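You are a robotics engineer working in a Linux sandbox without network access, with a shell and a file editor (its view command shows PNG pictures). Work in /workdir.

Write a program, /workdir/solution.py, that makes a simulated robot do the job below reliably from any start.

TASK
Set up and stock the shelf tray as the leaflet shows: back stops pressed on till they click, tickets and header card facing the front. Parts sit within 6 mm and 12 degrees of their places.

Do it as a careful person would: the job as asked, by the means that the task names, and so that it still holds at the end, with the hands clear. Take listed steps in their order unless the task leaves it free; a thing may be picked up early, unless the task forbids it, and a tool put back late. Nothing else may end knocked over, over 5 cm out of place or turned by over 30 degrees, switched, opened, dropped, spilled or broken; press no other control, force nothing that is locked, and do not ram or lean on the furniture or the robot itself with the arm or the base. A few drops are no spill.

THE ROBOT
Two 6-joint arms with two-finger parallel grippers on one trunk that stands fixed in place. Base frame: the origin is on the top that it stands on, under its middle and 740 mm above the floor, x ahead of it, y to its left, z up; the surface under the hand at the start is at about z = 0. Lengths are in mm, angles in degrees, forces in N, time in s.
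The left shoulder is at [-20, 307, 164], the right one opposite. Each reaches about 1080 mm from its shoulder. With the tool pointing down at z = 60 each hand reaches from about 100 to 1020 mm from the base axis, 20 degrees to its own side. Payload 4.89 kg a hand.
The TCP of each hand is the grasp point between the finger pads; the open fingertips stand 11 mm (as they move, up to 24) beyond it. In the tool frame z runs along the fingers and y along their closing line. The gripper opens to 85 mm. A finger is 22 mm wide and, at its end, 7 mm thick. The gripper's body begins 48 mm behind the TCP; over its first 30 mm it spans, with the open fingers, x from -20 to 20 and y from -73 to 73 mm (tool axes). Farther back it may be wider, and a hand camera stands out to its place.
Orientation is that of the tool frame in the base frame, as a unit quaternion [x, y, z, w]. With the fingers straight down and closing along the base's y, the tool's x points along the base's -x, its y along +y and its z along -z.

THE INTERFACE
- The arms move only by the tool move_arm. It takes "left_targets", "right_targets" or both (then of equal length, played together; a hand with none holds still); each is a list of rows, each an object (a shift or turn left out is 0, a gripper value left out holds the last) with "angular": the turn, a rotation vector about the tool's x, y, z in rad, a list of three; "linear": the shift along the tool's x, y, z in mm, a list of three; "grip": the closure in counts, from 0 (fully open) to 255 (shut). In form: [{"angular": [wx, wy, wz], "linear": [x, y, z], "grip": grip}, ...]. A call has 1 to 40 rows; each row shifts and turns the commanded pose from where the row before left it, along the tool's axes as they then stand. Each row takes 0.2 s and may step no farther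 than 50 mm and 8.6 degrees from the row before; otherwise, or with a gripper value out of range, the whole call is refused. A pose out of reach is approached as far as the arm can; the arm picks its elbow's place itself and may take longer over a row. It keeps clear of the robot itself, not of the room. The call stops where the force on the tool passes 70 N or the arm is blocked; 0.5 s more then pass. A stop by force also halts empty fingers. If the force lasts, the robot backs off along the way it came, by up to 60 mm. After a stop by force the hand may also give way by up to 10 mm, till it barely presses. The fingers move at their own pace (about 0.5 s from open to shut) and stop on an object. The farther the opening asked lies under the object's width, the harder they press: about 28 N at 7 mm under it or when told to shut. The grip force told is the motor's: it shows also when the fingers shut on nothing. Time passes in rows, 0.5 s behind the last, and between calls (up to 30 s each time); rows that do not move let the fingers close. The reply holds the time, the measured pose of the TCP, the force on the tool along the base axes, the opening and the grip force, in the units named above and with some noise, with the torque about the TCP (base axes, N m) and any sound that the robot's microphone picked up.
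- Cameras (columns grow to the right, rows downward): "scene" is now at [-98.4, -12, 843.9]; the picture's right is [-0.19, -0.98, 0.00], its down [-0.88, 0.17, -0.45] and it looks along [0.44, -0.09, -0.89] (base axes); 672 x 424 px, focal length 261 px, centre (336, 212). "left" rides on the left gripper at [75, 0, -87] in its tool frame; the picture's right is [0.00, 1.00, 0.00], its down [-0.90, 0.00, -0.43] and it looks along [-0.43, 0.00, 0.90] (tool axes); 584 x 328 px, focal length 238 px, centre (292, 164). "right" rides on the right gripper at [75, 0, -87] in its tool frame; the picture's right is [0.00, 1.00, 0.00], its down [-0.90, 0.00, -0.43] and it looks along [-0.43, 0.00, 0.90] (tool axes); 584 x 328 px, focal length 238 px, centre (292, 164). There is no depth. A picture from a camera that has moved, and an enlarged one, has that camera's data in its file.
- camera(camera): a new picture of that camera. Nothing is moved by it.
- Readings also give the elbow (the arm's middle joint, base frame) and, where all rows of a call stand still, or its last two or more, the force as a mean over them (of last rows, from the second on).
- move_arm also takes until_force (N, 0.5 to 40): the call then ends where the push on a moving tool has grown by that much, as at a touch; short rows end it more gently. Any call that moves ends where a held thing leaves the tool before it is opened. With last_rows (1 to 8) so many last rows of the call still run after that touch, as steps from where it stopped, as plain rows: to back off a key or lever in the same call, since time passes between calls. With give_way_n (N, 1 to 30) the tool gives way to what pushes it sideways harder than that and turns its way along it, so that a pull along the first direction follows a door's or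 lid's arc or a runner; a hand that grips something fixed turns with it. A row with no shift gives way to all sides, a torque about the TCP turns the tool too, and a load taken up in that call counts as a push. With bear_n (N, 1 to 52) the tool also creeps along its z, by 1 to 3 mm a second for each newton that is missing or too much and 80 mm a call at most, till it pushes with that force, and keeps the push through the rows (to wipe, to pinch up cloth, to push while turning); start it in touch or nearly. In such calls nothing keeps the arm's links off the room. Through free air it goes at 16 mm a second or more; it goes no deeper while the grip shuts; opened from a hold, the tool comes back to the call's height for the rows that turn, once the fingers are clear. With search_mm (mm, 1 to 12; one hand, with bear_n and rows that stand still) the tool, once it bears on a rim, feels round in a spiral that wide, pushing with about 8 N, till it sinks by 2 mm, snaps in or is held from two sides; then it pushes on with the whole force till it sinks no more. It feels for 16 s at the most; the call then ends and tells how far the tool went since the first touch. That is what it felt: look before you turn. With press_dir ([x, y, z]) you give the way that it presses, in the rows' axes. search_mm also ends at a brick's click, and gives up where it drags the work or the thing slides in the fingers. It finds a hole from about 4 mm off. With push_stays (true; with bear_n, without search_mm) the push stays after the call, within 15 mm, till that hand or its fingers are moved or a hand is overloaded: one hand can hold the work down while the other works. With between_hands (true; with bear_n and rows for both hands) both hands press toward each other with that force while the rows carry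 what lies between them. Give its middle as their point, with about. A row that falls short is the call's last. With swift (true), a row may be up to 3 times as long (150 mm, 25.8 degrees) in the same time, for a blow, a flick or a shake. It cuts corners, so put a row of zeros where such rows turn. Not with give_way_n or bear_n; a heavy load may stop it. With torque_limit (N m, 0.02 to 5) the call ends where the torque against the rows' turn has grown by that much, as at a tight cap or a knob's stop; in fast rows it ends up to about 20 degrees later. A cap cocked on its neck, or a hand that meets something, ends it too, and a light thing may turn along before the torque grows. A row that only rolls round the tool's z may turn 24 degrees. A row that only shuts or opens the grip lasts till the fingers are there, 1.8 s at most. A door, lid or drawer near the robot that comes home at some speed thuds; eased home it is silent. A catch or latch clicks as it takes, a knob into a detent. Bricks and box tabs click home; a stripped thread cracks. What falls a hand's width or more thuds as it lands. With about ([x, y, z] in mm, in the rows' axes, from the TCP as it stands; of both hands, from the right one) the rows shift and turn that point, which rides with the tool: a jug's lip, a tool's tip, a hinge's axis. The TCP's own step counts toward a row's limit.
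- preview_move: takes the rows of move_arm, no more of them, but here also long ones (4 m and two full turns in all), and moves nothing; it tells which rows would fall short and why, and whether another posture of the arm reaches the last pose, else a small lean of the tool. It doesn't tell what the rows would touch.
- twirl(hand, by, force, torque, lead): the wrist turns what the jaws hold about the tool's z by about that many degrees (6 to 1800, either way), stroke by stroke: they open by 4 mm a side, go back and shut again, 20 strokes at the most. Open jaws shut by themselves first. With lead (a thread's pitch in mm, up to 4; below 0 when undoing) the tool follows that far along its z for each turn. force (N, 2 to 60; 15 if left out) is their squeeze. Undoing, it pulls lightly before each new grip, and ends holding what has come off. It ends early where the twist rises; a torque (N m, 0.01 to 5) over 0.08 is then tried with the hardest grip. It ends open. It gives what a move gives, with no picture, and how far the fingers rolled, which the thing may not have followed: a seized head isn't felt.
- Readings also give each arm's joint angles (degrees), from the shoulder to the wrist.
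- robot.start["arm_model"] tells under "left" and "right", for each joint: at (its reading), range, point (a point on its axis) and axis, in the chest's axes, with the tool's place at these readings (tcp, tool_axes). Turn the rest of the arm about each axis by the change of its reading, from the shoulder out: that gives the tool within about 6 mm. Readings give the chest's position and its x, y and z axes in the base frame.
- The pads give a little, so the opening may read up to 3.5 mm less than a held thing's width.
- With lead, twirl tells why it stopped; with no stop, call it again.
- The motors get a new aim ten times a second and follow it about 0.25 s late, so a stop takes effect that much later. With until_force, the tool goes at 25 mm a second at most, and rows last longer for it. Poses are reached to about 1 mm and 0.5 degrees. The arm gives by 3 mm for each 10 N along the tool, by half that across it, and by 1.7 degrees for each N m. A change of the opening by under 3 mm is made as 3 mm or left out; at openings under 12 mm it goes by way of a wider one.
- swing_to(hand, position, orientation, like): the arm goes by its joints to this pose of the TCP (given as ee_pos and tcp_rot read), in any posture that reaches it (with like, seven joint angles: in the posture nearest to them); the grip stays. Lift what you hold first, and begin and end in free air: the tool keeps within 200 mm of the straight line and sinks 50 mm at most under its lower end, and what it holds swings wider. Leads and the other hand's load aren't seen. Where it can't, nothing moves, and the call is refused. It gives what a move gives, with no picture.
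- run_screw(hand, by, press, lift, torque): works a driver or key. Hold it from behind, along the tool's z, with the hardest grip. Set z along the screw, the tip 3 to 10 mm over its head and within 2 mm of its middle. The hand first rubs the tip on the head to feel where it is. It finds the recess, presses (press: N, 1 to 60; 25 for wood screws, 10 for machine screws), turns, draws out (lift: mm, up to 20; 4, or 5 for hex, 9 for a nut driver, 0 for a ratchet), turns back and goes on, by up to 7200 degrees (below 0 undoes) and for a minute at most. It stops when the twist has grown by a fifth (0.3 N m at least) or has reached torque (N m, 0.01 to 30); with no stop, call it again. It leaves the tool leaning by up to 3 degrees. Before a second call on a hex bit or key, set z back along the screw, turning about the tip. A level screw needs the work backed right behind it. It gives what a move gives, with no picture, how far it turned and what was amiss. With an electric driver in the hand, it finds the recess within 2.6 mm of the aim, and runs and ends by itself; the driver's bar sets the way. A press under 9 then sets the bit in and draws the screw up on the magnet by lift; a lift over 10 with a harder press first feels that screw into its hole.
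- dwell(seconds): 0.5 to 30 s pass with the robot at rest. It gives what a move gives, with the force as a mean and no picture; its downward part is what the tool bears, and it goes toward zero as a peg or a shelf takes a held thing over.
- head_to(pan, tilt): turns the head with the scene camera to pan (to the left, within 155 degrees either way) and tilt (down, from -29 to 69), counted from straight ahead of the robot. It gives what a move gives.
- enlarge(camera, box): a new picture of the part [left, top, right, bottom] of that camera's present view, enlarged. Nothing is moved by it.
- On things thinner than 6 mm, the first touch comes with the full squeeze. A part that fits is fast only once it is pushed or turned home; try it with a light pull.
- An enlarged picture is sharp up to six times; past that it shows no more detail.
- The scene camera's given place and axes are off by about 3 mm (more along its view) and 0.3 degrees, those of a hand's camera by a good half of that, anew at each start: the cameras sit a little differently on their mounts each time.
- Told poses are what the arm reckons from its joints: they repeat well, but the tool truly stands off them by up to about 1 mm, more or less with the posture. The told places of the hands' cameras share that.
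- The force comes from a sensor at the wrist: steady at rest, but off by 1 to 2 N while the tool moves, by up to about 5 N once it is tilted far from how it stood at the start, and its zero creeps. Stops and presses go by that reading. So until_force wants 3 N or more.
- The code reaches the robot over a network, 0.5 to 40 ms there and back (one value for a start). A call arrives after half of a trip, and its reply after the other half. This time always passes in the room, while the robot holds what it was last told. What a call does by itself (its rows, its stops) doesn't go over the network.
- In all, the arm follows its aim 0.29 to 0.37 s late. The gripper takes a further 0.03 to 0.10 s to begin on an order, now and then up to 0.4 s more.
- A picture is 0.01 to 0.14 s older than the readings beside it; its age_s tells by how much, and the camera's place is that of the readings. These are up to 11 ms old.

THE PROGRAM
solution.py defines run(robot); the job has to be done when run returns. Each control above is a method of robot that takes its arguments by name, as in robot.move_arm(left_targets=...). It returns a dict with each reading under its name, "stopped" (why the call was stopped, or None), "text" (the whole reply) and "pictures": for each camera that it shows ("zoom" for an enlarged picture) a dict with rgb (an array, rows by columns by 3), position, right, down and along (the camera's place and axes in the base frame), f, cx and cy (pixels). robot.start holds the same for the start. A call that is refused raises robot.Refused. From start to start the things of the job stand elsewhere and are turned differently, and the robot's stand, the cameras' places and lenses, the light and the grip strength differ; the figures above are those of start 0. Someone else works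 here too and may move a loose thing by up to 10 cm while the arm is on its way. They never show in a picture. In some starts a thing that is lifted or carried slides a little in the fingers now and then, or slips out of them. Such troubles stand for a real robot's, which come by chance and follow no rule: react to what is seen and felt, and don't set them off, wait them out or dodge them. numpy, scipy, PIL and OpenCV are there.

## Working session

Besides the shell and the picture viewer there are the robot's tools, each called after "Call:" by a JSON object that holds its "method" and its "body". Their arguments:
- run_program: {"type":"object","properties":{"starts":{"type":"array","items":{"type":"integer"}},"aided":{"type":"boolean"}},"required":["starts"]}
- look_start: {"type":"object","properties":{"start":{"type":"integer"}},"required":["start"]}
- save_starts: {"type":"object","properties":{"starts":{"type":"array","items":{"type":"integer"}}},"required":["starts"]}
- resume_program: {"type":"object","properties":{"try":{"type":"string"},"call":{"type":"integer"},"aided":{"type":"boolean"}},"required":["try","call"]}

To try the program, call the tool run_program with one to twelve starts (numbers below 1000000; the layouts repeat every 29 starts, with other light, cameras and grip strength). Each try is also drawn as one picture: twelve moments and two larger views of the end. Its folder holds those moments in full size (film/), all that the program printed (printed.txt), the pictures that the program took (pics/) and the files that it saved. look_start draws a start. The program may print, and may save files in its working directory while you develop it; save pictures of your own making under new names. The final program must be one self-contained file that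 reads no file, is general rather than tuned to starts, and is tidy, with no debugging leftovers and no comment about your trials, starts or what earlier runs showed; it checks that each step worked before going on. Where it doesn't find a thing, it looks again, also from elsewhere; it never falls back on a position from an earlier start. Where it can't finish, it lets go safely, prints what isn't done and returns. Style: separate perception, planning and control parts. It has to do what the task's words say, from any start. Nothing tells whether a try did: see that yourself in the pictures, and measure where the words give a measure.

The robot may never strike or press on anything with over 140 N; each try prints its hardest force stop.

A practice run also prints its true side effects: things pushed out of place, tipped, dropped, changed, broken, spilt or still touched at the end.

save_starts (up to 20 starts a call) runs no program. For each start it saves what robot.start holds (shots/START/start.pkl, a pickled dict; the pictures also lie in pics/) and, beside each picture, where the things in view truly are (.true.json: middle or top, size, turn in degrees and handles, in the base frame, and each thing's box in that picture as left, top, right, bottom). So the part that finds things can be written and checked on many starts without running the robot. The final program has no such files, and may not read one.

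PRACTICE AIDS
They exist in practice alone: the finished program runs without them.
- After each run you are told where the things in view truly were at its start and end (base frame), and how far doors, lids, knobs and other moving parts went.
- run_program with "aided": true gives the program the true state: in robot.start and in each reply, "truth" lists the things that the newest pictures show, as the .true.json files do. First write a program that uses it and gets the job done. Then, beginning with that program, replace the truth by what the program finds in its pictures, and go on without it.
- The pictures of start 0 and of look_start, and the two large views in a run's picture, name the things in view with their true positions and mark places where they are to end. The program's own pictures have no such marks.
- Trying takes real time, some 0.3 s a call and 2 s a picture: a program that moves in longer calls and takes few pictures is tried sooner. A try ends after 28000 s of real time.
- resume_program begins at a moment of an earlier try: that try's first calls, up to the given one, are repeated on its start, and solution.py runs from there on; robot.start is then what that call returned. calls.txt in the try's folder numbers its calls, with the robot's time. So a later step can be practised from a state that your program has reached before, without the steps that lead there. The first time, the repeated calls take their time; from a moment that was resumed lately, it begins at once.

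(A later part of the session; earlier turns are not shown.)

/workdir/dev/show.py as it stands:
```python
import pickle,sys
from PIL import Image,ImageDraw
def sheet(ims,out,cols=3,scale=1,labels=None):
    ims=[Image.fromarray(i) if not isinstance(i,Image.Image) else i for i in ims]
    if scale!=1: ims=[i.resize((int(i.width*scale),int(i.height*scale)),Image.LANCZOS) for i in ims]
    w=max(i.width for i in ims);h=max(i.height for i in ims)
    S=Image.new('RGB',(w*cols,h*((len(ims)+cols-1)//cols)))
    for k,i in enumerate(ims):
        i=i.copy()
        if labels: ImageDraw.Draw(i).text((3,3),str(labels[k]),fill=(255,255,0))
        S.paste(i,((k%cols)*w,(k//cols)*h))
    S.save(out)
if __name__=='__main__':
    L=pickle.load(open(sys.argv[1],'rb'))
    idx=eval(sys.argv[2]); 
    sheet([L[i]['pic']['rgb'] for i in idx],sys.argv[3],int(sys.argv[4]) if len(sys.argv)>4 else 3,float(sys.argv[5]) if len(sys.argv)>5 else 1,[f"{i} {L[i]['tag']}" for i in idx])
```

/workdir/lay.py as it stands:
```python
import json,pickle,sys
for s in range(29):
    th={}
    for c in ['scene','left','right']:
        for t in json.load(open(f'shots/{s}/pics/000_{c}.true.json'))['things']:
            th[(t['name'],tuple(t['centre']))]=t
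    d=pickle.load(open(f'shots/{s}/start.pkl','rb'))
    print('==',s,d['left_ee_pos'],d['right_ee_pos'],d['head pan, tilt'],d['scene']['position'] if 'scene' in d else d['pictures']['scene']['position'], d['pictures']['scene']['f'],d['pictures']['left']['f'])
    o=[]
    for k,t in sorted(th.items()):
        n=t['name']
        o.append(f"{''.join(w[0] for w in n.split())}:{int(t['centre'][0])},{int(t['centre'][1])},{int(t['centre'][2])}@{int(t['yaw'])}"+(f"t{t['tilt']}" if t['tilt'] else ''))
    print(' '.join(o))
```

```bash
cd /workdir; python3 lay.py; ls pics runs/006_start22 runs/002_start1 start0/pics; cat shots/0/pics/000_scene.true.json | head -c 3000
```

```text
== 0 [473.2, -35.9, 287.3] [350.3, -897.6, 349.7] [-11.1, 63.3] [-98.4 -12.  843.9] 260.7 237.7
bs:212,74,36@-88 bs:368,233,36@-69 bs:480,139,8@132t96 csc:386,-596,44@-171 fpc:391,-483,44@39 ff:492,-194,26@-92 gpt:274,-451,24@-102 hc:484,-461,73@-96 ld:316,-29,36@-3 ld:318,5,36@-3 ld:320,39,36@-3 ld:322,73,36@-3 mlc:652,-464,44@-58 ppt:244,-597,24@-102 rpt:259,-524,24@-102 stp:157,-218,18@-24
== 1 [644.5, 240.2, 267.2] [483.1, -286.4, 275.9] [-11.2, 60.0] [-94.5 -12.9 847.6] 306.4 237.7
bs:294,416,8@-46t96 bs:382,315,8@-177t96 bs:497,328,8@146t96 csc:451,-197,44@142 fpc:357,-216,44@-172 ff:503,-3,26@-88 gpt:145,-177,24@-58 hc:603,-267,73@-57 ld:205,284,36@17 ld:215,252,36@17 ld:225,219,36@17 ld:235,187,36@17 mlc:255,-505,44@4 ppt:225,-304,24@-58 rpt:185,-241,24@-58 stp:304,-9,18@176
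== 2 [644.5, 56.3, 241.5] [486.9, -431.0, 326.5] [-9.7, 59.5] [-93.7 -11.3 848.2] 327.2 237.7
bs:234,259,36@-104 bs:243,326,36@-63 bs:416,347,36@-80 ch:471,-409,20@-93 csc:383,-408,44@-27 fpc:383,-252,44@46 fh:488,-91,10@-90 ff:488,-91,26@-90 gpt:243,-283,24@-107 hc:471,-409,73@-93 ld:357,268,36@5 ld:360,234,36@5 ld:363,200,36@5 ld:366,167,36@5 stl:645,15,133@-95 stp:328,-50,18@-90
== 3 [470.9, -60.0, 268.3] [252.2, -295.4, 331.7] [-15.6, 62.8] [-98.9 -17.1 844.5] 295.8 237.7
bs:95,148,8@-164t96 bs:418,284,36@-71 bs:422,179,36@-103 csc:391,-554,44@-155 fpc:170,-321,44@-147 ff:482,-55,26@-101 gpt:277,-358,24@-94 hc:525,-422,73@-99 ld:301,105,36@-1 ld:302,139,36@-1 ld:302,173,36@-1 ld:302,207,36@-1 mlc:187,-494,44@-66 ppt:266,-508,24@-94 rpt:272,-433,24@-94 stp:257,-105,18@-49
== 4 [637.7, 487.0, 288.4] [554.4, -85.6, 318.9] [13.1, 64.1] [-99.7  14.1 843. ] 307.0 237.7
bs:269,394,36@-66 bs:566,343,8@-6t96 csc:157,-60,44@20 fpc:345,-185,44@-120 ff:481,49,26@-87 gpt:271,-146,24@-100 hc:492,-211,73@-113 ld:384,358,36@1 ld:384,392,36@1 ld:385,290,36@1 ld:385,324,36@1 mlc:127,-288,44@91 ppt:245,-294,24@-100 rpt:258,-220,24@-100 stl:682,57,133@-90 stp:328,100,18@-90
== 5 [579.7, 329.2, 290.2] [531.8, -178.4, 292.9] [7.9, 61.4] [-95.6   9.  845.9] 259.8 237.7
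bs:356,390,36@-68 bs:554,488,8@149t96 csc:307,-347,44@-87 fpc:373,-117,44@-141 ff:488,151,26@-93 gpt:104,-109,24@-74 hc:622,-156,73@-101 ld:199,358,36@26 ld:214,328,36@26 ld:229,297,36@26 ld:244,267,36@26 mlc:508,-195,44@134 ppt:144,-254,24@-74 rpt:124,-182,24@-74 stl:670,203,133@-93 stp:284,66,18@174
== 6 [570.4, 237.7, 280.8] [592.3, -184.5, 329.0] [7.1, 63.8] [-98.3   7.6 843.3] 269.3 237.7
bs:344,450,36@-72 bs:367,322,36@-127 bs:502,447,8@102t96 csc:579,-286,44@130 fpc:197,-285,44@-144 ff:496,19,26@-100 gpt:284,-202,24@-92 hc:404,-289,73@-98 ld:223,367,36@8 ld:228,334,36@8 ld:232,300,36@8 ld:237,266,36@8 mlc:86,-65,44@-134 ppt:278,-352,24@-92 rpt:281,-277,24@-92 stp:295,49,18@73
== 7 [387.9, -9.8, 343.1] [551.0, -529.2, 315.6] [-8.9, 61.6] [-96.  -10.  845.7] 341.3 237.7
bs:172,237,36@-121 bs:255,270,36@-67 bs:434,316,36@-93 ch:498,-439,20@-96 fpc:321,-328,44@122 fh:494,-117,10@-97 ff:494,-117,26@-97 hc:498,-439,73@-96 ld:367,196,36@20 ld:379,164,36@20 ld:390,132,36@20 ld:402,100,36@20 mlc:360,-422,44@161 ppt:187,-496,24@-109 stp:285,-96,18@13 tcb:723,-700,38@-86
== 8 [321.4, 771.2, 246.4] [474.6, 3.1, 282.2] [12.6, 63.0] [-98.5  13.8 844.1] 256.1 237.7
bs:192,551,8@29t96 bs:306,569,36@-55 bs:399,601,36@-64 csc:102,-140,44@100 fpc:364,-28,44@17 ff:477,164,26@-86 gpt:241,-25,24@-76 hc:477,-136,73@-80 ld:413,505,36@2 ld:415,471,36@2 ld:416,437,36@2 ld:418,403,36@2 mlc:56,104,44@90 ppt:276,-171,24@-76 rpt:259,-98,24@-76 stp:267,193,18@-30
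== 9 [556.8, 66.3, 280.5] [519.1, -484.0, 332.0] [-5.3, 62.5] [-96.6  -5.9 844.6] 330.2 237.7
bs:131,264,36@-69 bs:274,276,36@-112 bs:366,330,8@121t96 ch:513,-424,20@-77 csc:348,-366,44@-80 fpc:150,-83,44@-13 fh:493,-166,10@-92 ff:493,-166,26@-92 hc:513,-424,73@-77 ld:272,95,36@-2 ld:273,129,36@-2 ld:274,163,36@-2 ld:276,197,36@-2 mlc:147,-207,44@-85 stl:663,-72,133@-96 stp:328,-100,18@-90
== 10 [546.3, 128.2, 313.7] [617.4, -485.6, 272.1] [1.9, 63.9] [-97.9   2.1 843.2] 304.7 237.7
bs:219,386,8@-179t96 bs:391,271,8@175t96 bs:417,365,8@169t96 csc:-3,-235,44@-178 fpc:318,-264,44@23 ff:434,-10,26@-88 gpt:240,-193,24@-102 hc:435,-275,73@-79 ld:141,278,36@21 ld:154,247,36@21 ld:166,215,36@21 ld:178,183,36@21 mlc:28,-113,44@-98 rpt:224,-266,24@-102 stp:240,16,18@-3 tcb:673,-600,38@-86
== 11 [571.7, 246.1, 268.5] [529.4, -186.2, 343.5] [-0.5, 61.4] [-9.500e+01 -6.000e-01  8.459e+02] 276.8 237.7
bs:240,348,36@-93 bs:368,456,36@-53 bs:473,316,8@-159t96 csc:360,-259,44@-76 fpc:205,-374,44@-97 ff:475,77,26@-102 gpt:288,-93,24@-88 hc:456,-303,73@-80 ld:345,346,36@2 ld:347,312,36@2 ld:348,278,36@2 ld:350,244,36@2 mlc:559,-327,44@68 ppt:294,-243,24@-88 rpt:291,-168,24@-88 stp:272,65,18@-178
== 12 [472.7, -41.8, 255.7] [350.2, -896.3, 272.0] [-20.8, 59.9] [-97.5 -23.7 847.7] 336.6 237.7
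bs:147,71,36@-130 bs:259,211,36@-121 bs:440,125,36@-45 csc:405,-653,44@-131 fpc:117,-601,44@125 ff:457,-279,26@-94 hc:571,-476,73@-109 ld:267,119,36@6 ld:271,85,36@6 ld:275,52,36@6 ld:278,18,36@6 mlc:421,-560,44@-180 ppt:278,-587,24@-91 rpt:279,-512,24@-91 stl:659,-123,133@-92 stp:250,-204,18@118
== 13 [210.7, 786.1, 247.2] [386.4, 41.1, 342.3] [21.2, 62.7] [-100.8   22.9  844.5] 267.0 237.7
bs:171,598,8@156t96 bs:243,565,36@-126 bs:396,584,8@-95t96 csc:165,-16,44@178 fpc:149,108,44@-37 ff:490,168,26@-93 gpt:267,-17,24@-82 hc:418,-176,73@-75 ld:250,377,36@-4 ld:253,411,36@-4 ld:255,445,36@-4 ld:257,479,36@-4 mlc:367,9,44@175 ppt:288,-166,24@-82 rpt:278,-91,24@-82 stp:328,200,18@-90
== 14 [582.7, 500.2, 279.0] [473.9, -18.0, 338.0] [17.3, 65.7] [-102.8   17.8  841.3] 272.5 237.7
csc:83,-83,44@178 fpc:631,-126,44@-8 fh:473,84,10@-87 ff:473,84,26@-87 gpt:274,-97,24@-93 hc:450,-217,73@-90 ld:261,294,36@-8 ld:265,328,36@-8 ld:270,362,36@-8 ld:275,395,36@-8 mlc:359,-170,44@-81 ppt:266,-247,24@-93 rpt:270,-172,24@-93 stl:618,156,133@-90 stp:328,100,18@-90 tcb:713,700,38@-97
== 15 [557.4, 63.5, 320.6] [591.8, -503.1, 332.0] [-12.4, 60.7] [-95.6 -14.1 846.8] 251.6 237.7
bs:216,293,36@-76 bs:342,319,8@63t96 bs:347,187,36@-113 csc:618,-342,44@-171 fpc:375,-342,44@-91 fh:474,-28,10@-84 ff:474,-28,26@-84 gpt:256,-286,24@-92 hc:469,-381,73@-81 ld:213,213,36@7 ld:217,179,36@7 ld:222,146,36@7 ld:226,112,36@7 mlc:60,-216,44@163 stl:674,-33,133@-94 stp:275,-67,18@8
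== 16 [546.9, 122.8, 328.5] [653.5, -282.2, 272.1] [-1.0, 61.4] [-95.   -1.2 845.9] 314.1 237.7
bs:124,333,36@-131 bs:191,320,36@-80 bs:372,407,36@-47 csc:445,-369,44@-15 fpc:383,-218,44@101 ff:477,-6,26@-94 gpt:257,-249,24@-92 hc:588,-272,73@-83 ld:330,270,36@1 ld:330,304,36@1 ld:331,202,36@1 ld:331,236,36@1 mlc:125,-112,44@-112 rpt:254,-324,24@-92 stl:631,173,133@-87 stp:328,0,18@-90
== 17 [547.7, 122.8, 346.3] [615.6, -373.8, 315.3] [-2.5, 59.2] [-92.6  -3.  848.5] 332.8 237.7
bs:194,323,36@-117 bs:229,411,8@-131t96 bs:453,416,36@-50 csc:401,-451,44@99 fpc:342,-277,44@-171 ff:473,-6,26@-99 gpt:272,-225,24@-91 hc:539,-287,73@-120 ld:395,181,36@-17 ld:405,213,36@-17 ld:415,246,36@-17 ld:425,278,36@-17 ppt:269,-374,24@-91 rpt:270,-299,24@-91 stl:667,74,133@-95 stp:309,-28,18@92
== 18 [557.5, 64.6, 300.7] [582.2, -403.4, 268.3] [-7.7, 63.0] [-97.5  -8.5 844.1] 293.5 237.7
bs:145,280,8@-46t96 bs:305,422,36@-116 bs:387,343,36@-110 csc:394,-491,44@-103 fpc:171,-138,44@145 ff:463,-17,26@-91 gpt:269,-259,24@-105 hc:478,-297,73@-108 ld:340,181,36@-1 ld:340,215,36@-1 ld:341,249,36@-1 ld:342,283,36@-1 mlc:355,-262,44@164 rpt:249,-331,24@-105 stl:637,66,133@-84 stp:328,0,18@-90
== 19 [259.0, 771.9, 273.0] [474.2, -15.1, 286.5] [15.3, 59.8] [-95.5  17.7 847.8] 257.1 237.7
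bs:138,580,36@-87 bs:349,607,36@-114 bs:452,514,8@148t96 csc:237,-281,44@42 fpc:177,-136,44@161 ff:483,243,26@-106 gpt:268,-37,24@-91 hc:518,-117,73@-87 ld:271,403,36@-23 ld:284,434,36@-23 ld:297,465,36@-23 ld:310,497,36@-23 mlc:378,-92,44@155 ppt:265,-187,24@-91 rpt:267,-112,24@-91 stp:262,182,18@80
== 20 [660.2, 360.7, 286.6] [547.0, -127.5, 249.8] [7.6, 65.5] [-99.3   8.1 838.9] 300.5 237.7
bs:428,520,8@105t96 ch:407,-214,20@-109 csc:565,-213,44@-179 fpc:91,-138,44@-157 ff:518,91,26@-90 gpt:276,-135,24@-89 hc:407,-214,73@-109 ld:407,384,36@18 ld:417,352,36@18 ld:428,320,36@18 ld:438,287,36@18 mlc:347,-417,44@-109 ppt:277,-285,24@-89 rpt:276,-210,24@-89 stl:674,204,133@-86 stp:298,49,18@-10
== 21 [225.6, 783.9, 317.1] [555.1, -80.8, 304.1] [16.4, 60.9] [-97.   18.6 846.5] 323.7 237.7
bs:149,538,36@-81 bs:290,528,36@-97 bs:413,585,36@-93 csc:229,-303,44@16 fpc:622,19,44@-16 ff:481,225,26@-96 gpt:285,-39,24@-74 hc:448,-173,73@-80 ld:395,508,36@4 ld:397,474,36@4 ld:400,440,36@4 ld:402,406,36@4 mlc:167,112,44@157 ppt:326,-183,24@-74 rpt:306,-111,24@-74 stp:328,200,18@-90
== 22 [548.8, 117.4, 325.7] [505.0, -357.3, 281.1] [-4.8, 61.0] [-93.9  -5.6 844.9] 320.3 237.7
bs:332,303,36@-63 bs:388,415,8@28t96 bs:555,369,8@-117t96 csc:306,-459,44@-46 fpc:556,-229,44@152 ff:472,-1,26@-93 gpt:188,-135,24@-92 hc:452,-274,73@-91 ld:205,295,36@8 ld:210,262,36@8 ld:215,228,36@8 ld:219,194,36@8 mlc:323,-209,44@52 rpt:186,-210,24@-92 stl:627,79,133@-88 stp:328,0,18@-90
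== 23 [607.0, 278.3, 246.0] [638.9, -276.6, 240.8] [6.3, 61.9] [-95.2   7.2 843.9] 266.8 237.7
bs:371,440,8@168t96 bs:503,421,8@-46t96 csc:329,-342,44@131 fpc:341,-74,44@-112 ff:422,-5,26@-86 gpt:180,-93,24@-75 hc:433,-259,73@-91 ld:285,248,36@0 ld:285,282,36@0 ld:285,316,36@0 ld:285,350,36@0 mlc:637,-181,44@116 ppt:220,-238,24@-75 rpt:200,-166,24@-75 stl:607,100,133@-95 stp:229,104,18@-175
== 24 [579.0, 204.6, 271.9] [570.1, -334.1, 268.5] [9.0, 64.8] [-99.7   9.5 842.2] 313.1 237.7
bs:305,471,36@-129 bs:490,304,36@-110 csc:480,-392,44@-7 fpc:516,-234,44@79 ff:478,93,26@-96 gpt:231,-151,24@-88 hc:380,-284,73@-92 ld:324,328,36@11 ld:330,294,36@11 ld:337,261,36@11 ld:344,228,36@11 mlc:412,-102,44@-61 ppt:235,-300,24@-88 rpt:233,-226,24@-88 stl:658,126,133@-83 stp:274,64,18@-178
== 25 [558.5, 53.8, 301.3] [425.4, -445.8, 307.0] [-20.4, 60.8] [-98.4 -22.9 846.6] 276.1 237.7
bs:142,234,36@-96 bs:273,262,36@-98 bs:462,228,8@102t96 ch:610,-278,20@-122 csc:420,-464,44@35 fpc:348,-344,44@-139 fh:477,-91,10@-93 ff:477,-91,26@-93 hc:610,-278,73@-122 ld:256,98,36@-2 ld:258,132,36@-2 ld:259,165,36@-2 ld:261,199,36@-2 mlc:299,-609,44@122 stl:646,68,133@-83 stp:258,-97,18@-82
== 26 [393.2, 475.5, 343.1] [560.5, 5.3, 310.0] [20.5, 64.6] [-102.6   21.4  842.4] 254.6 237.7
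bs:304,633,36@-110 bs:466,515,8@-70t96 ch:528,-74,20@-88 csc:431,-90,44@-111 fpc:104,-8,44@128 ff:458,188,26@-90 gpt:289,-53,24@-94 hc:528,-74,73@-88 ld:313,399,36@0 ld:313,433,36@0 ld:313,467,36@0 ld:313,501,36@0 mlc:192,-180,44@-133 ppt:278,-203,24@-94 rpt:284,-128,24@-94 stp:222,199,18@147
== 27 [556.5, 66.5, 324.5] [566.3, -397.7, 245.2] [2.0, 63.7] [-97.8   2.2 843.3] 327.9 237.7
bs:201,376,36@-102 bs:286,386,36@-116 bs:400,351,36@-104 ch:483,-309,20@-94 csc:290,-433,44@-123 fpc:583,-270,44@-162 ff:459,-49,26@-89 gpt:212,-227,24@-99 hc:483,-309,73@-94 ld:289,249,36@0 ld:289,283,36@0 ld:289,317,36@0 ld:290,215,36@0 mlc:332,-276,44@12 stl:637,71,133@-87 stp:228,-12,18@-156
== 28 [532.4, 177.9, 270.0] [566.3, -244.0, 294.8] [-5.4, 62.7] [-96.8  -6.  844.5] 267.4 237.7
bs:196,426,36@-104 bs:308,391,36@-104 bs:414,377,8@17t96 csc:139,-186,44@-115 fpc:551,-209,44@-20 ff:428,-35,26@-88 gpt:287,-187,24@-110 hc:396,-294,73@-76 ld:294,258,36@12 ld:301,225,36@12 ld:308,191,36@12 ld:314,158,36@12 ppt:236,-328,24@-110 rpt:262,-257,24@-110 stl:606,135,133@-82 stp:212,8,18@-2
pics:

runs/002_start1:
pics

runs/006_start22:
calls.txt
film
film.png
log.pkl
pics
printed.txt
solution.py

start0/pics:
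000_left.json
000_left.png
000_right.json
000_right.png
000_scene.json
000_scene.png
{"time_s": 0.0, "things": [{"name": "shelf tray plate", "centre": [157.0, -218.0, 18.0], "size": [270.0, 190.0, 36.0], "yaw": -24.0, "tilt": 0, "foot_top_z": [0.0, 36.0], "box": [346, 206, 415, 294]}, {"name": "lane divider", "centre": [316.0, -29.0, 36.0], "size": [120.0, 4.0, 55.0], "yaw": -3.0, "tilt": 0, "foot_top_z": [8.0, 63.0], "box": [316, 194, 321, 229]}, {"name": "lane divider", "centre": [318.0, 5.0, 36.0], "size": [120.0, 4.0, 55.0], "yaw": -3.0, "tilt": 0, "foot_top_z": [8.0, 63.0], "box": [306, 195, 311, 230]}, {"name": "lane divider", "centre": [320.0, 39.0, 36.0], "size": [120.0, 4.0, 55.0], "yaw": -3.0, "tilt": 0, "foot_top_z": [8.0, 63.0], "box": [296, 196, 302, 231]}, {"name": "lane divider", "centre": [322.0, 73.0, 36.0], "size": [120.0, 4.0, 55.0], "yaw": -3.0, "tilt": 0, "foot_top_z": [8.0, 63.0], "box": [287, 197, 292, 233]}, {"name": "front fence", "centre": [492.0, -194.0, 26.0], "size": [226.0, 4.0, 36.0], "yaw": -92.0, "tilt": 0, "foot_top_z": [8.0, 44.0], "box": [325, 158, 383, 170]}, {"name": "header card", "centre": [484.0, -461.0, 73.0], "size": [200.0, 4.0, 130.0], "yaw": -96.0, "tilt": 0, "foot_top_z": [8.0, 138.0], "box": [396, 134, 457, 156]}, {"name": "mini liner carton", "centre": [652.0, -464.0, 44.0], "size": [58.0, 42.0, 88.0], "yaw": -58.0, "tilt": 0, "foot_top_z": [0.0, 88.0], "box": [399, 107, 420, 135]}, {"name": "purple price ticket", "centre": [244.0, -597.0, 24.0], "size": [50.0, 4.0, 32.0], "yaw": -102.0, "tilt": 0, "foot_top_z": [8.0, 40.0], "box": [474, 201, 489, 205]}, {"name": "cotton swab carton", "centre": [386.0, -596.0, 44.0], "size": [58.0, 42.0, 88.0], "yaw": -171.0, "tilt": 0, "foot_top_z": [0.0, 88.0]}, {"name": "green price ticket",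 "centre": [274.0, -451.0, 24.0], "size": [50.0, 4.0, 32.0], "yaw": -102.0, "tilt": 0, "foot_top_z": [8.0, 40.0]}, {"name": "fabric plaster carton", "centre": [391.0, -483.0, 44.0], "size": [58.0, 42.0, 88.0], "yaw": 39.0, "tilt": 0, "foot_top_z": [0.0, 88.0], "box": [423, 157, 450, 181]}, {"name": "red price ticket", "centre": [259.0, -524.0, 24.0], "size": [50.0, 4.0, 32.0], "yaw": -102.0, "tilt": 0, "foot_top_z": [8.0, 40.0]}, {"name": "back stop", "centre": [212.0, 74.0, 36.0], "size": [44.0, 20.0, 72.0], "yaw": -88.0, "tilt": 0, "foot_top_z": [0.0, 72.0], "box": [284, 238, 300, 251]}, {"name": "back stop", "centre": [368.0, 233.0, 36.0], "size": [44.0, 20.0, 72.0], "yaw": -69.0, "tilt": 0, "foot_top_z": [0.0, 72.0], "box": [232, 202, 250, 219]}, {"name": "back stop", "centre": [480.0, 139.0, 8.0], "size": [44.0, 20.0, 72.0], "yaw": 132.0, "tilt": 96, "foot_top_z": [-6.0, 22.0], "box": [258, 175, 279, 192]}]}
```

View /workdir/start0/pics/000_scene.png

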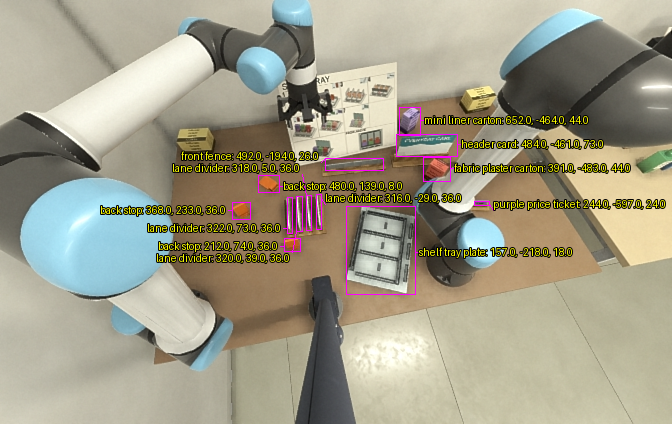

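```bash
cd /workdir; python3 dev/show.py runs/006_start22/log.pkl 'range(3,14)' /tmp/a.png 3 1; python3 dev/show.py runs/006_start22/log.pkl 'range(14,26)' /tmp/b.png 3 1
```

```text
(no output)
```

View /tmp/a.png

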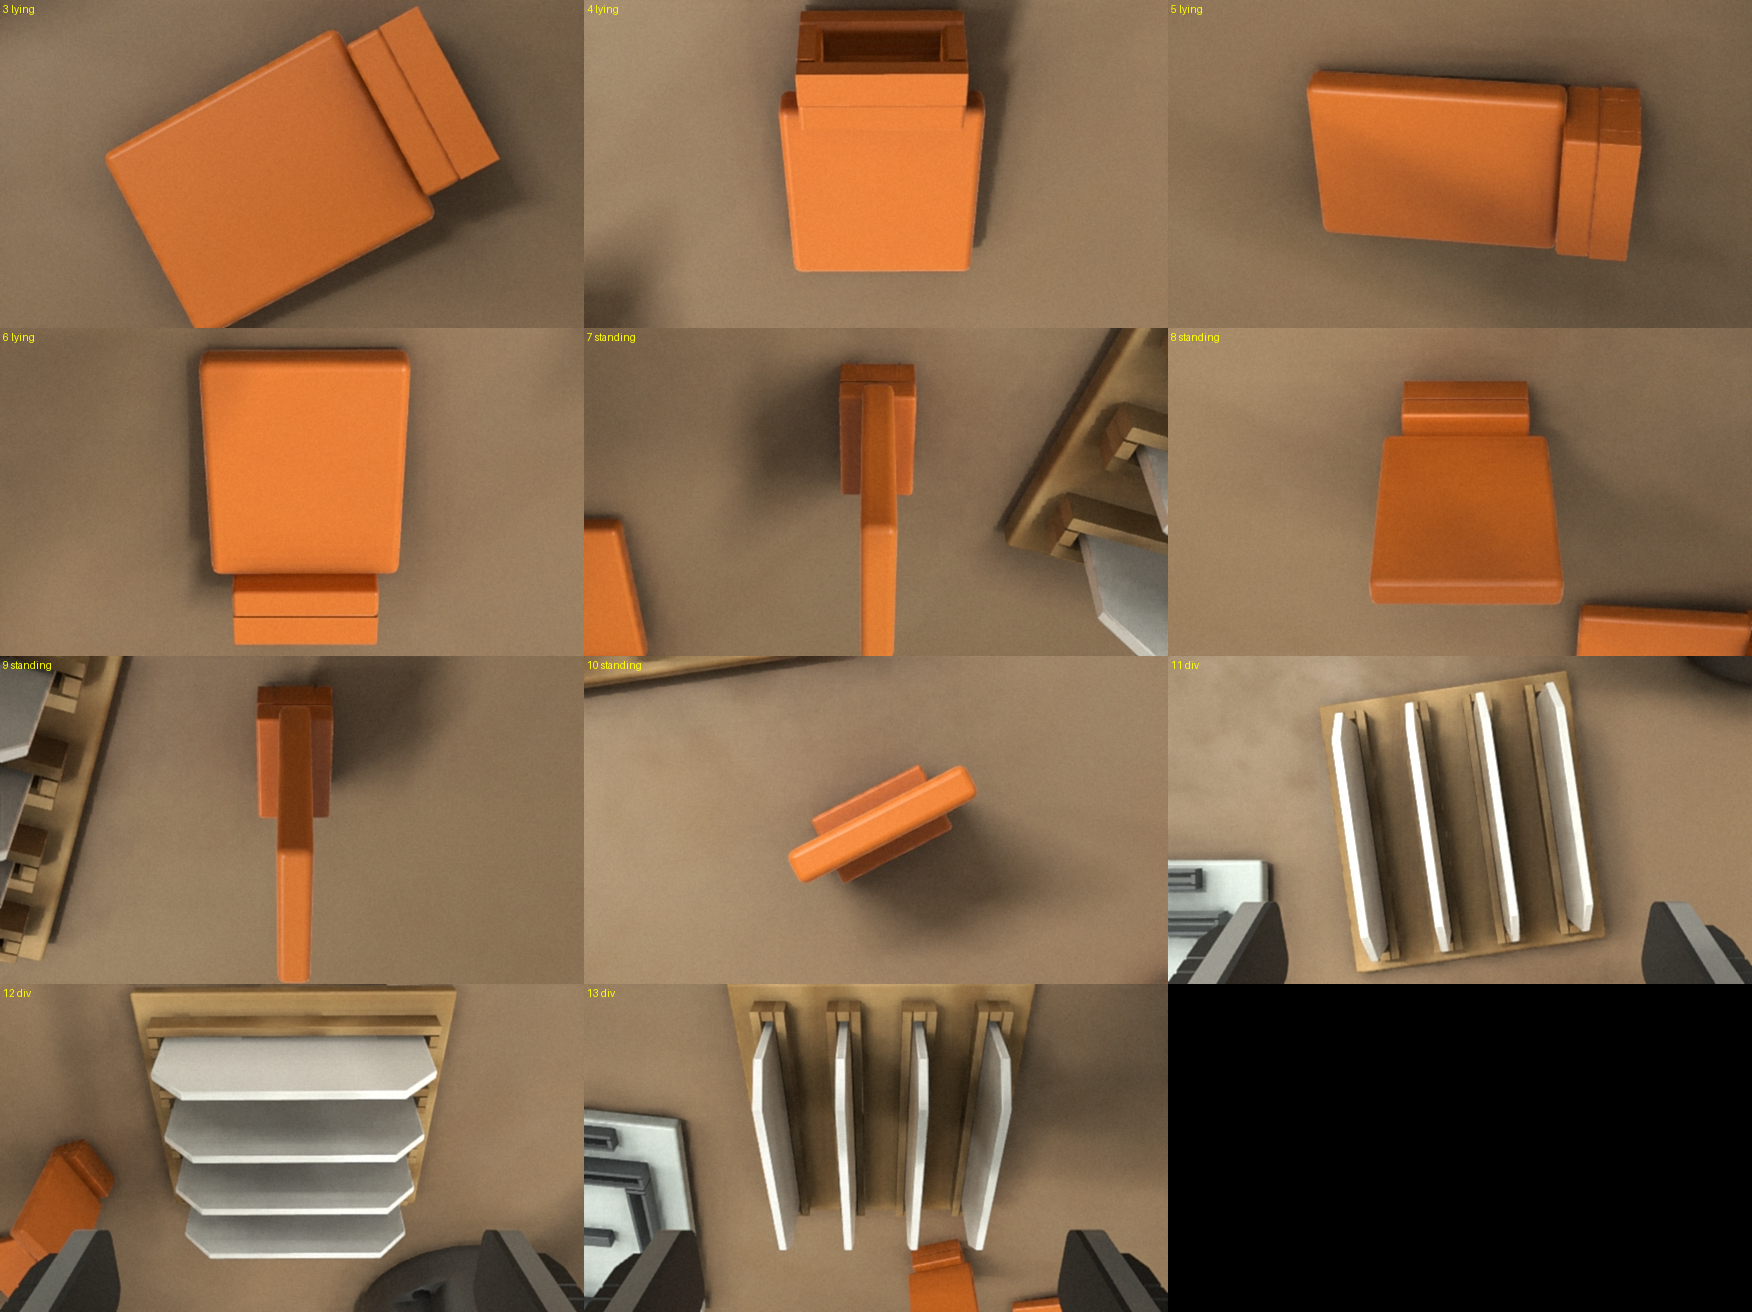

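View /tmp/b.png

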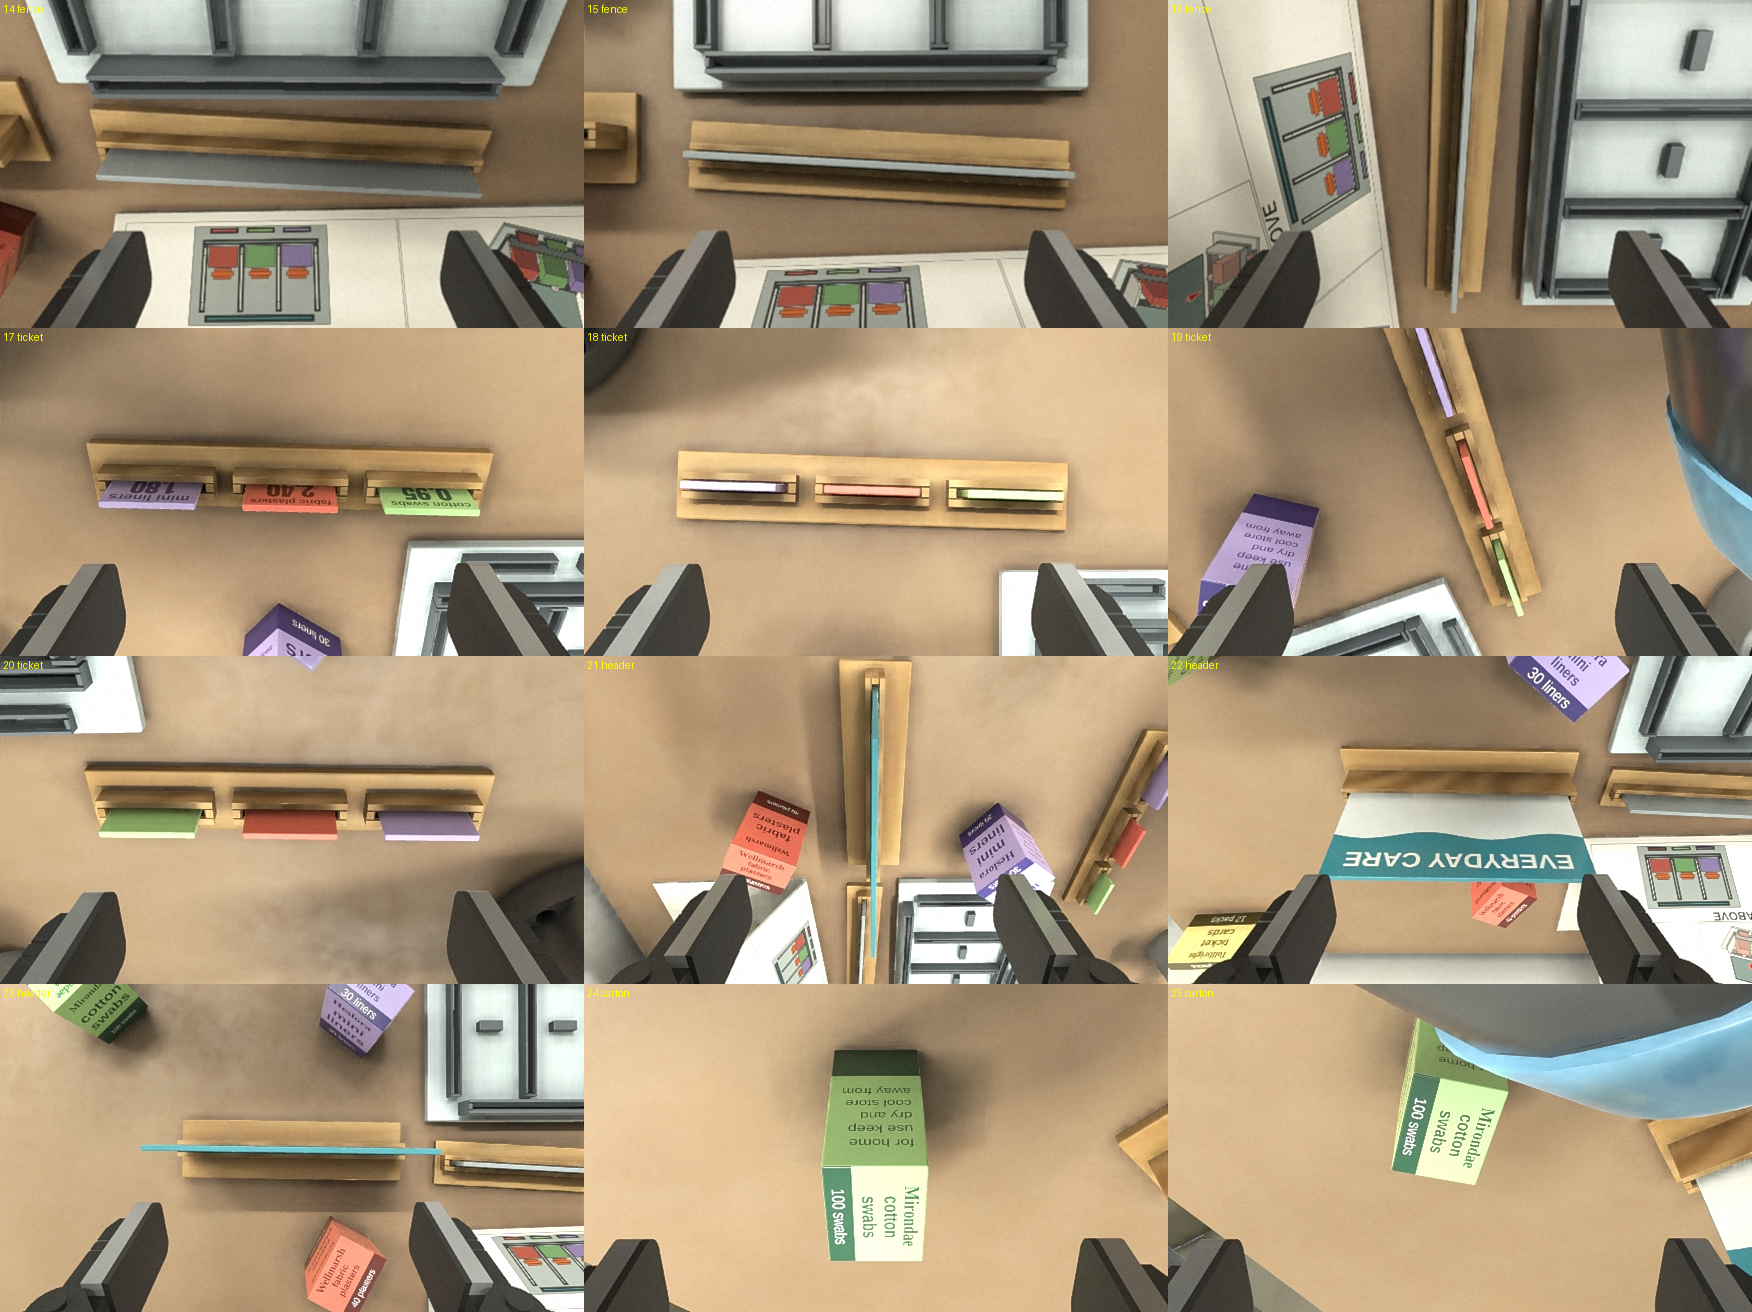

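```bash
cd /workdir; python3 -c "
import pickle
L=pickle.load(open('runs/005_start22/log.pkl','rb'))
print([(i,l['tag']) for i,l in enumerate(L)])
"; python3 dev/show.py runs/005_start22/log.pkl "[i for i in range(len(L)) if L[i]['tag']=='leaflet']" /tmp/a.png 3 1 2>/dev/null || python3 - <<'E'
import pickle,sys
sys.path.insert(0,'/workdir/dev')
from show import sheet
L=pickle.load(open('/workdir/runs/005_start22/log.pkl','rb'))
sheet([l['pic']['rgb'] for l in L if l['tag']=='leaflet'],'/tmp/a.png',3)
E
```

```text
[(0, 'plate'), (1, 'plate'), (2, 'plate'), (3, 'plate'), (4, 'plate'), (5, 'plate'), (6, 'plate'), (7, 'plate'), (8, 'plate'), (9, 'plate'), (10, 'plate'), (11, 'plate'), (12, 'plate'), (13, 'plate'), (14, 'plate'), (15, 'plate'), (16, 'plate'), (17, 'plate'), (18, 'plate'), (19, 'plate'), (20, 'plate'), (21, 'plate'), (22, 'plate'), (23, 'plate'), (24, 'plate'), (25, 'plate'), (26, 'plate'), (27, 'plate'), (28, 'plate'), (29, 'plate'), (30, 'plate'), (31, 'plate'), (32, 'plate'), (33, 'plate'), (34, 'plate'), (35, ''), (36, 'leaflet'), (37, 'leaflet'), (38, 'leaflet'), (39, 'leaflet'), (40, 'leaflet'), (41, 'leaflet'), (42, 'leaflet'), (43, 'leaflet'), (44, 'leaflet'), (45, 'leaflet'), (46, 'leaflet'), (47, 'leaflet')]
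```

View /tmp/a.png

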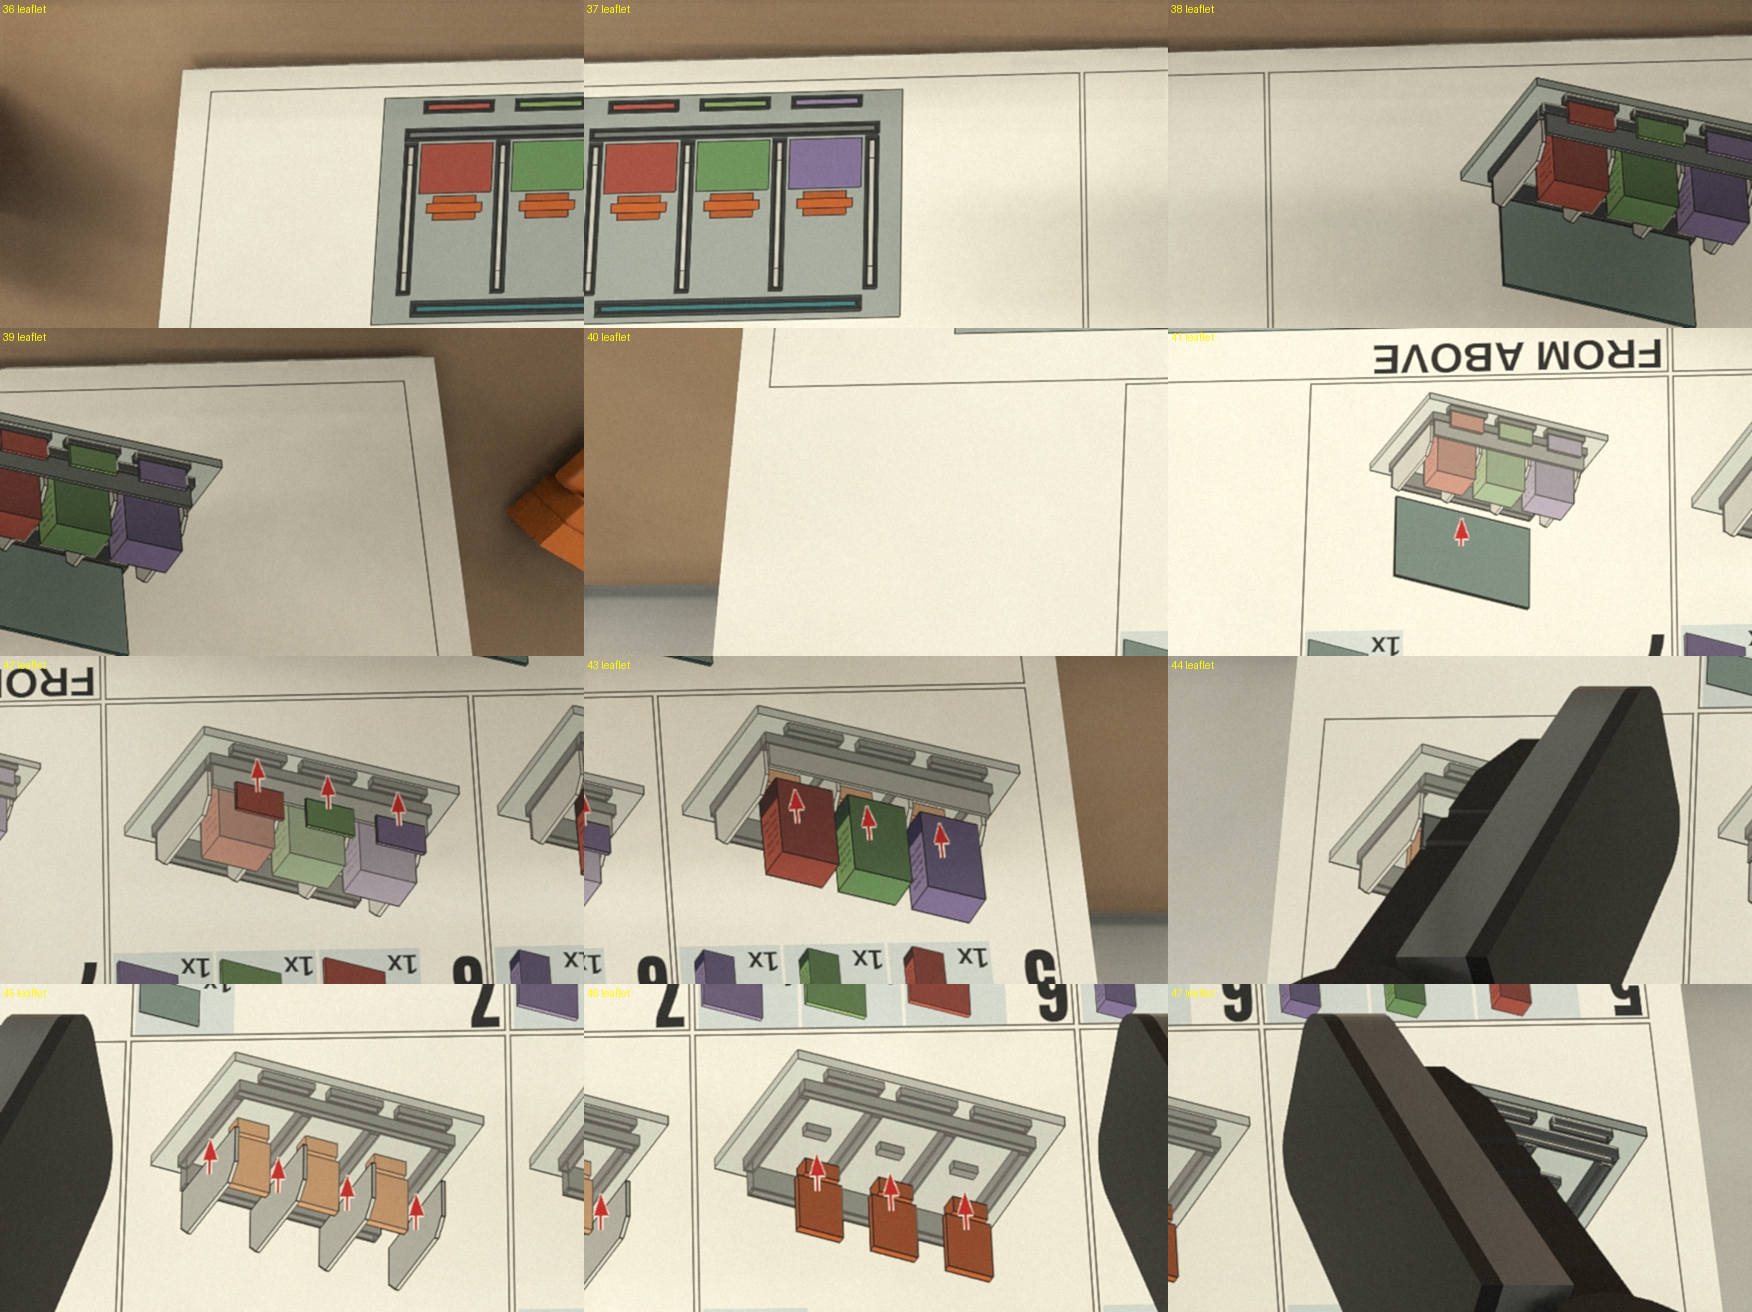

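```bash
cd /workdir/dev; python3 t5.py | tail -3; grep -n "" ../runs/006_start22/printed.txt | head -5; python3 - <<'E'
import pickle
d=pickle.load(open('/workdir/shots/22/start.pkl','rb'))
print(d.keys()); print(d['text'][:1500])
import json
names={}
for s in range(29):
    for c in ['scene','left','right']:
        for t in json.load(open(f'/workdir/shots/{s}/pics/000_{c}.true.json'))['things']:
            names.setdefault(t['name'],[]).append((s,t['centre'],t['size'],t['yaw']))
for k,v in names.items(): print(k,len(v),v[0])
E
```

```text
50 [-0.62 -0.12] -90.15 0.8 134 [0.21 0.35 0.2 ] 0.0
[ 3.2776e+02  1.0000e-02 -9.0090e+01  1.0000e-01 -8.7000e-01 -3.0500e+00
 -4.0000e-02 -2.6000e-01  7.0000e-02  2.0000e-02] {'lane': 74.21, 'ty': -85.74, 'tl': 28.41, 'dy': 8.4, 'dl': 63.55, 'fy': -62.14, 'fl': 116.54, 'hy': 83.75, 'hl': 104.78, 'py': 0.5, 'ph': 19.5} 0.3662358162982868
1:grip 40 72.5 0.1 [-0.1, -0.2, -0.3]
2:grip 80 58.5 0.1 [0.1, -0.2, 0.2]
3:grip 120 45.2 0.1 [-0.1, -0.1, -0.2]
4:grip 160 31.2 0.0 [0.4, 0.1, -0.1]
5:grip 180 25.2 0.1 [0.0, -0.1, 0.2]
dict_keys(['stopped', 'text', 't', 'left_ee_pos', 'left_tcp_rot', 'left_force', 'left_torque', 'left_finger_gap', 'left_grasp_force', 'left_joint angles', 'left_elbow', 'right_ee_pos', 'right_tcp_rot', 'right_force', 'right_torque', 'right_finger_gap', 'right_grasp_force', 'right_joint angles', 'right_elbow', 'chest position', 'chest axes', 'head pan, tilt', 'pictures', 'arm_model'])
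t: 0.0
left_ee_pos: [548.8, 117.4, 325.7]
left_tcp_rot: [0.0, 1.0, 0.0, 0.0]
left_force: [0.0, 0.0, 0.0]
left_torque: [0.0, 0.0, 0.0]
left_finger_gap: 85.2
left_grasp_force: 0.0
left_joint angles: [18.3, 9.1, 0.0, 83.2, 92.3, 90.0, 18.3]
left_elbow: [121.9, 392.0, 584.1]
right_ee_pos: [505.0, -357.3, 281.1]
right_tcp_rot: [-0.001, 1.0, 0.0, 0.001]
right_force: [0.0, 0.0, 0.0]
right_torque: [0.0, 0.0, 0.0]
right_finger_gap: 85.2
right_grasp_force: 0.0
right_joint angles: [-9.3, -7.9, 0.0, 107.0, 99.2, 90.0, -9.4]
right_elbow: [3.0, -404.0, 585.0]
chest position: [0.0, -0.0, 163.8]
chest axes: [[1.0, 0.0, 0.0], [0.0, 1.0, 0.0], [0.0, 0.0, 1.0]]
head pan, tilt: [-4.8, 61.0]
shelf tray plate 87 (0, [157.0, -218.0, 18.0], [270.0, 190.0, 36.0], -24.0)
lane divider 348 (0, [316.0, -29.0, 36.0], [120.0, 4.0, 55.0], -3.0)
front fence 87 (0, [492.0, -194.0, 26.0], [226.0, 4.0, 36.0], -92.0)
header card 87 (0, [484.0, -461.0, 73.0], [200.0, 4.0, 130.0], -96.0)
mini liner carton 78 (0, [652.0, -464.0, 44.0], [58.0, 42.0, 88.0], -58.0)
purple price ticket 60 (0, [244.0, -597.0, 24.0], [50.0, 4.0, 32.0], -102.0)
cotton swab carton 84 (0, [386.0, -596.0, 44.0], [58.0, 42.0, 88.0], -171.0)
green price ticket 75 (0, [274.0, -451.0, 24.0], [50.0, 4.0, 32.0], -102.0)
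fabric plaster carton 87 (0, [391.0, -483.0, 44.0], [58.0, 42.0, 88.0], 39.0)
red price ticket 69 (0, [259.0, -524.0, 24.0], [50.0, 4.0, 32.0], -102.0)
back stop 231 (0, [212.0, 74.0, 36.0], [44.0, 20.0, 72.0], -88.0)
shelf tray leaflet 51 (2, [645.0, 15.0, 133.0], [420.0, 193.0, 265.0], -95.0)
card holder 21 (2, [471.0, -409.0, 20.0], [225.0, 60.0, 40.0], -93.0)
fence holder 18 (2, [488.0, -91.0, 10.0], [250.0, 45.0, 20.0], -90.0)
ticket card box 9 (7, [723.0, -700.0, 38.0], [110.0, 65.0, 75.0], -86.0)
```

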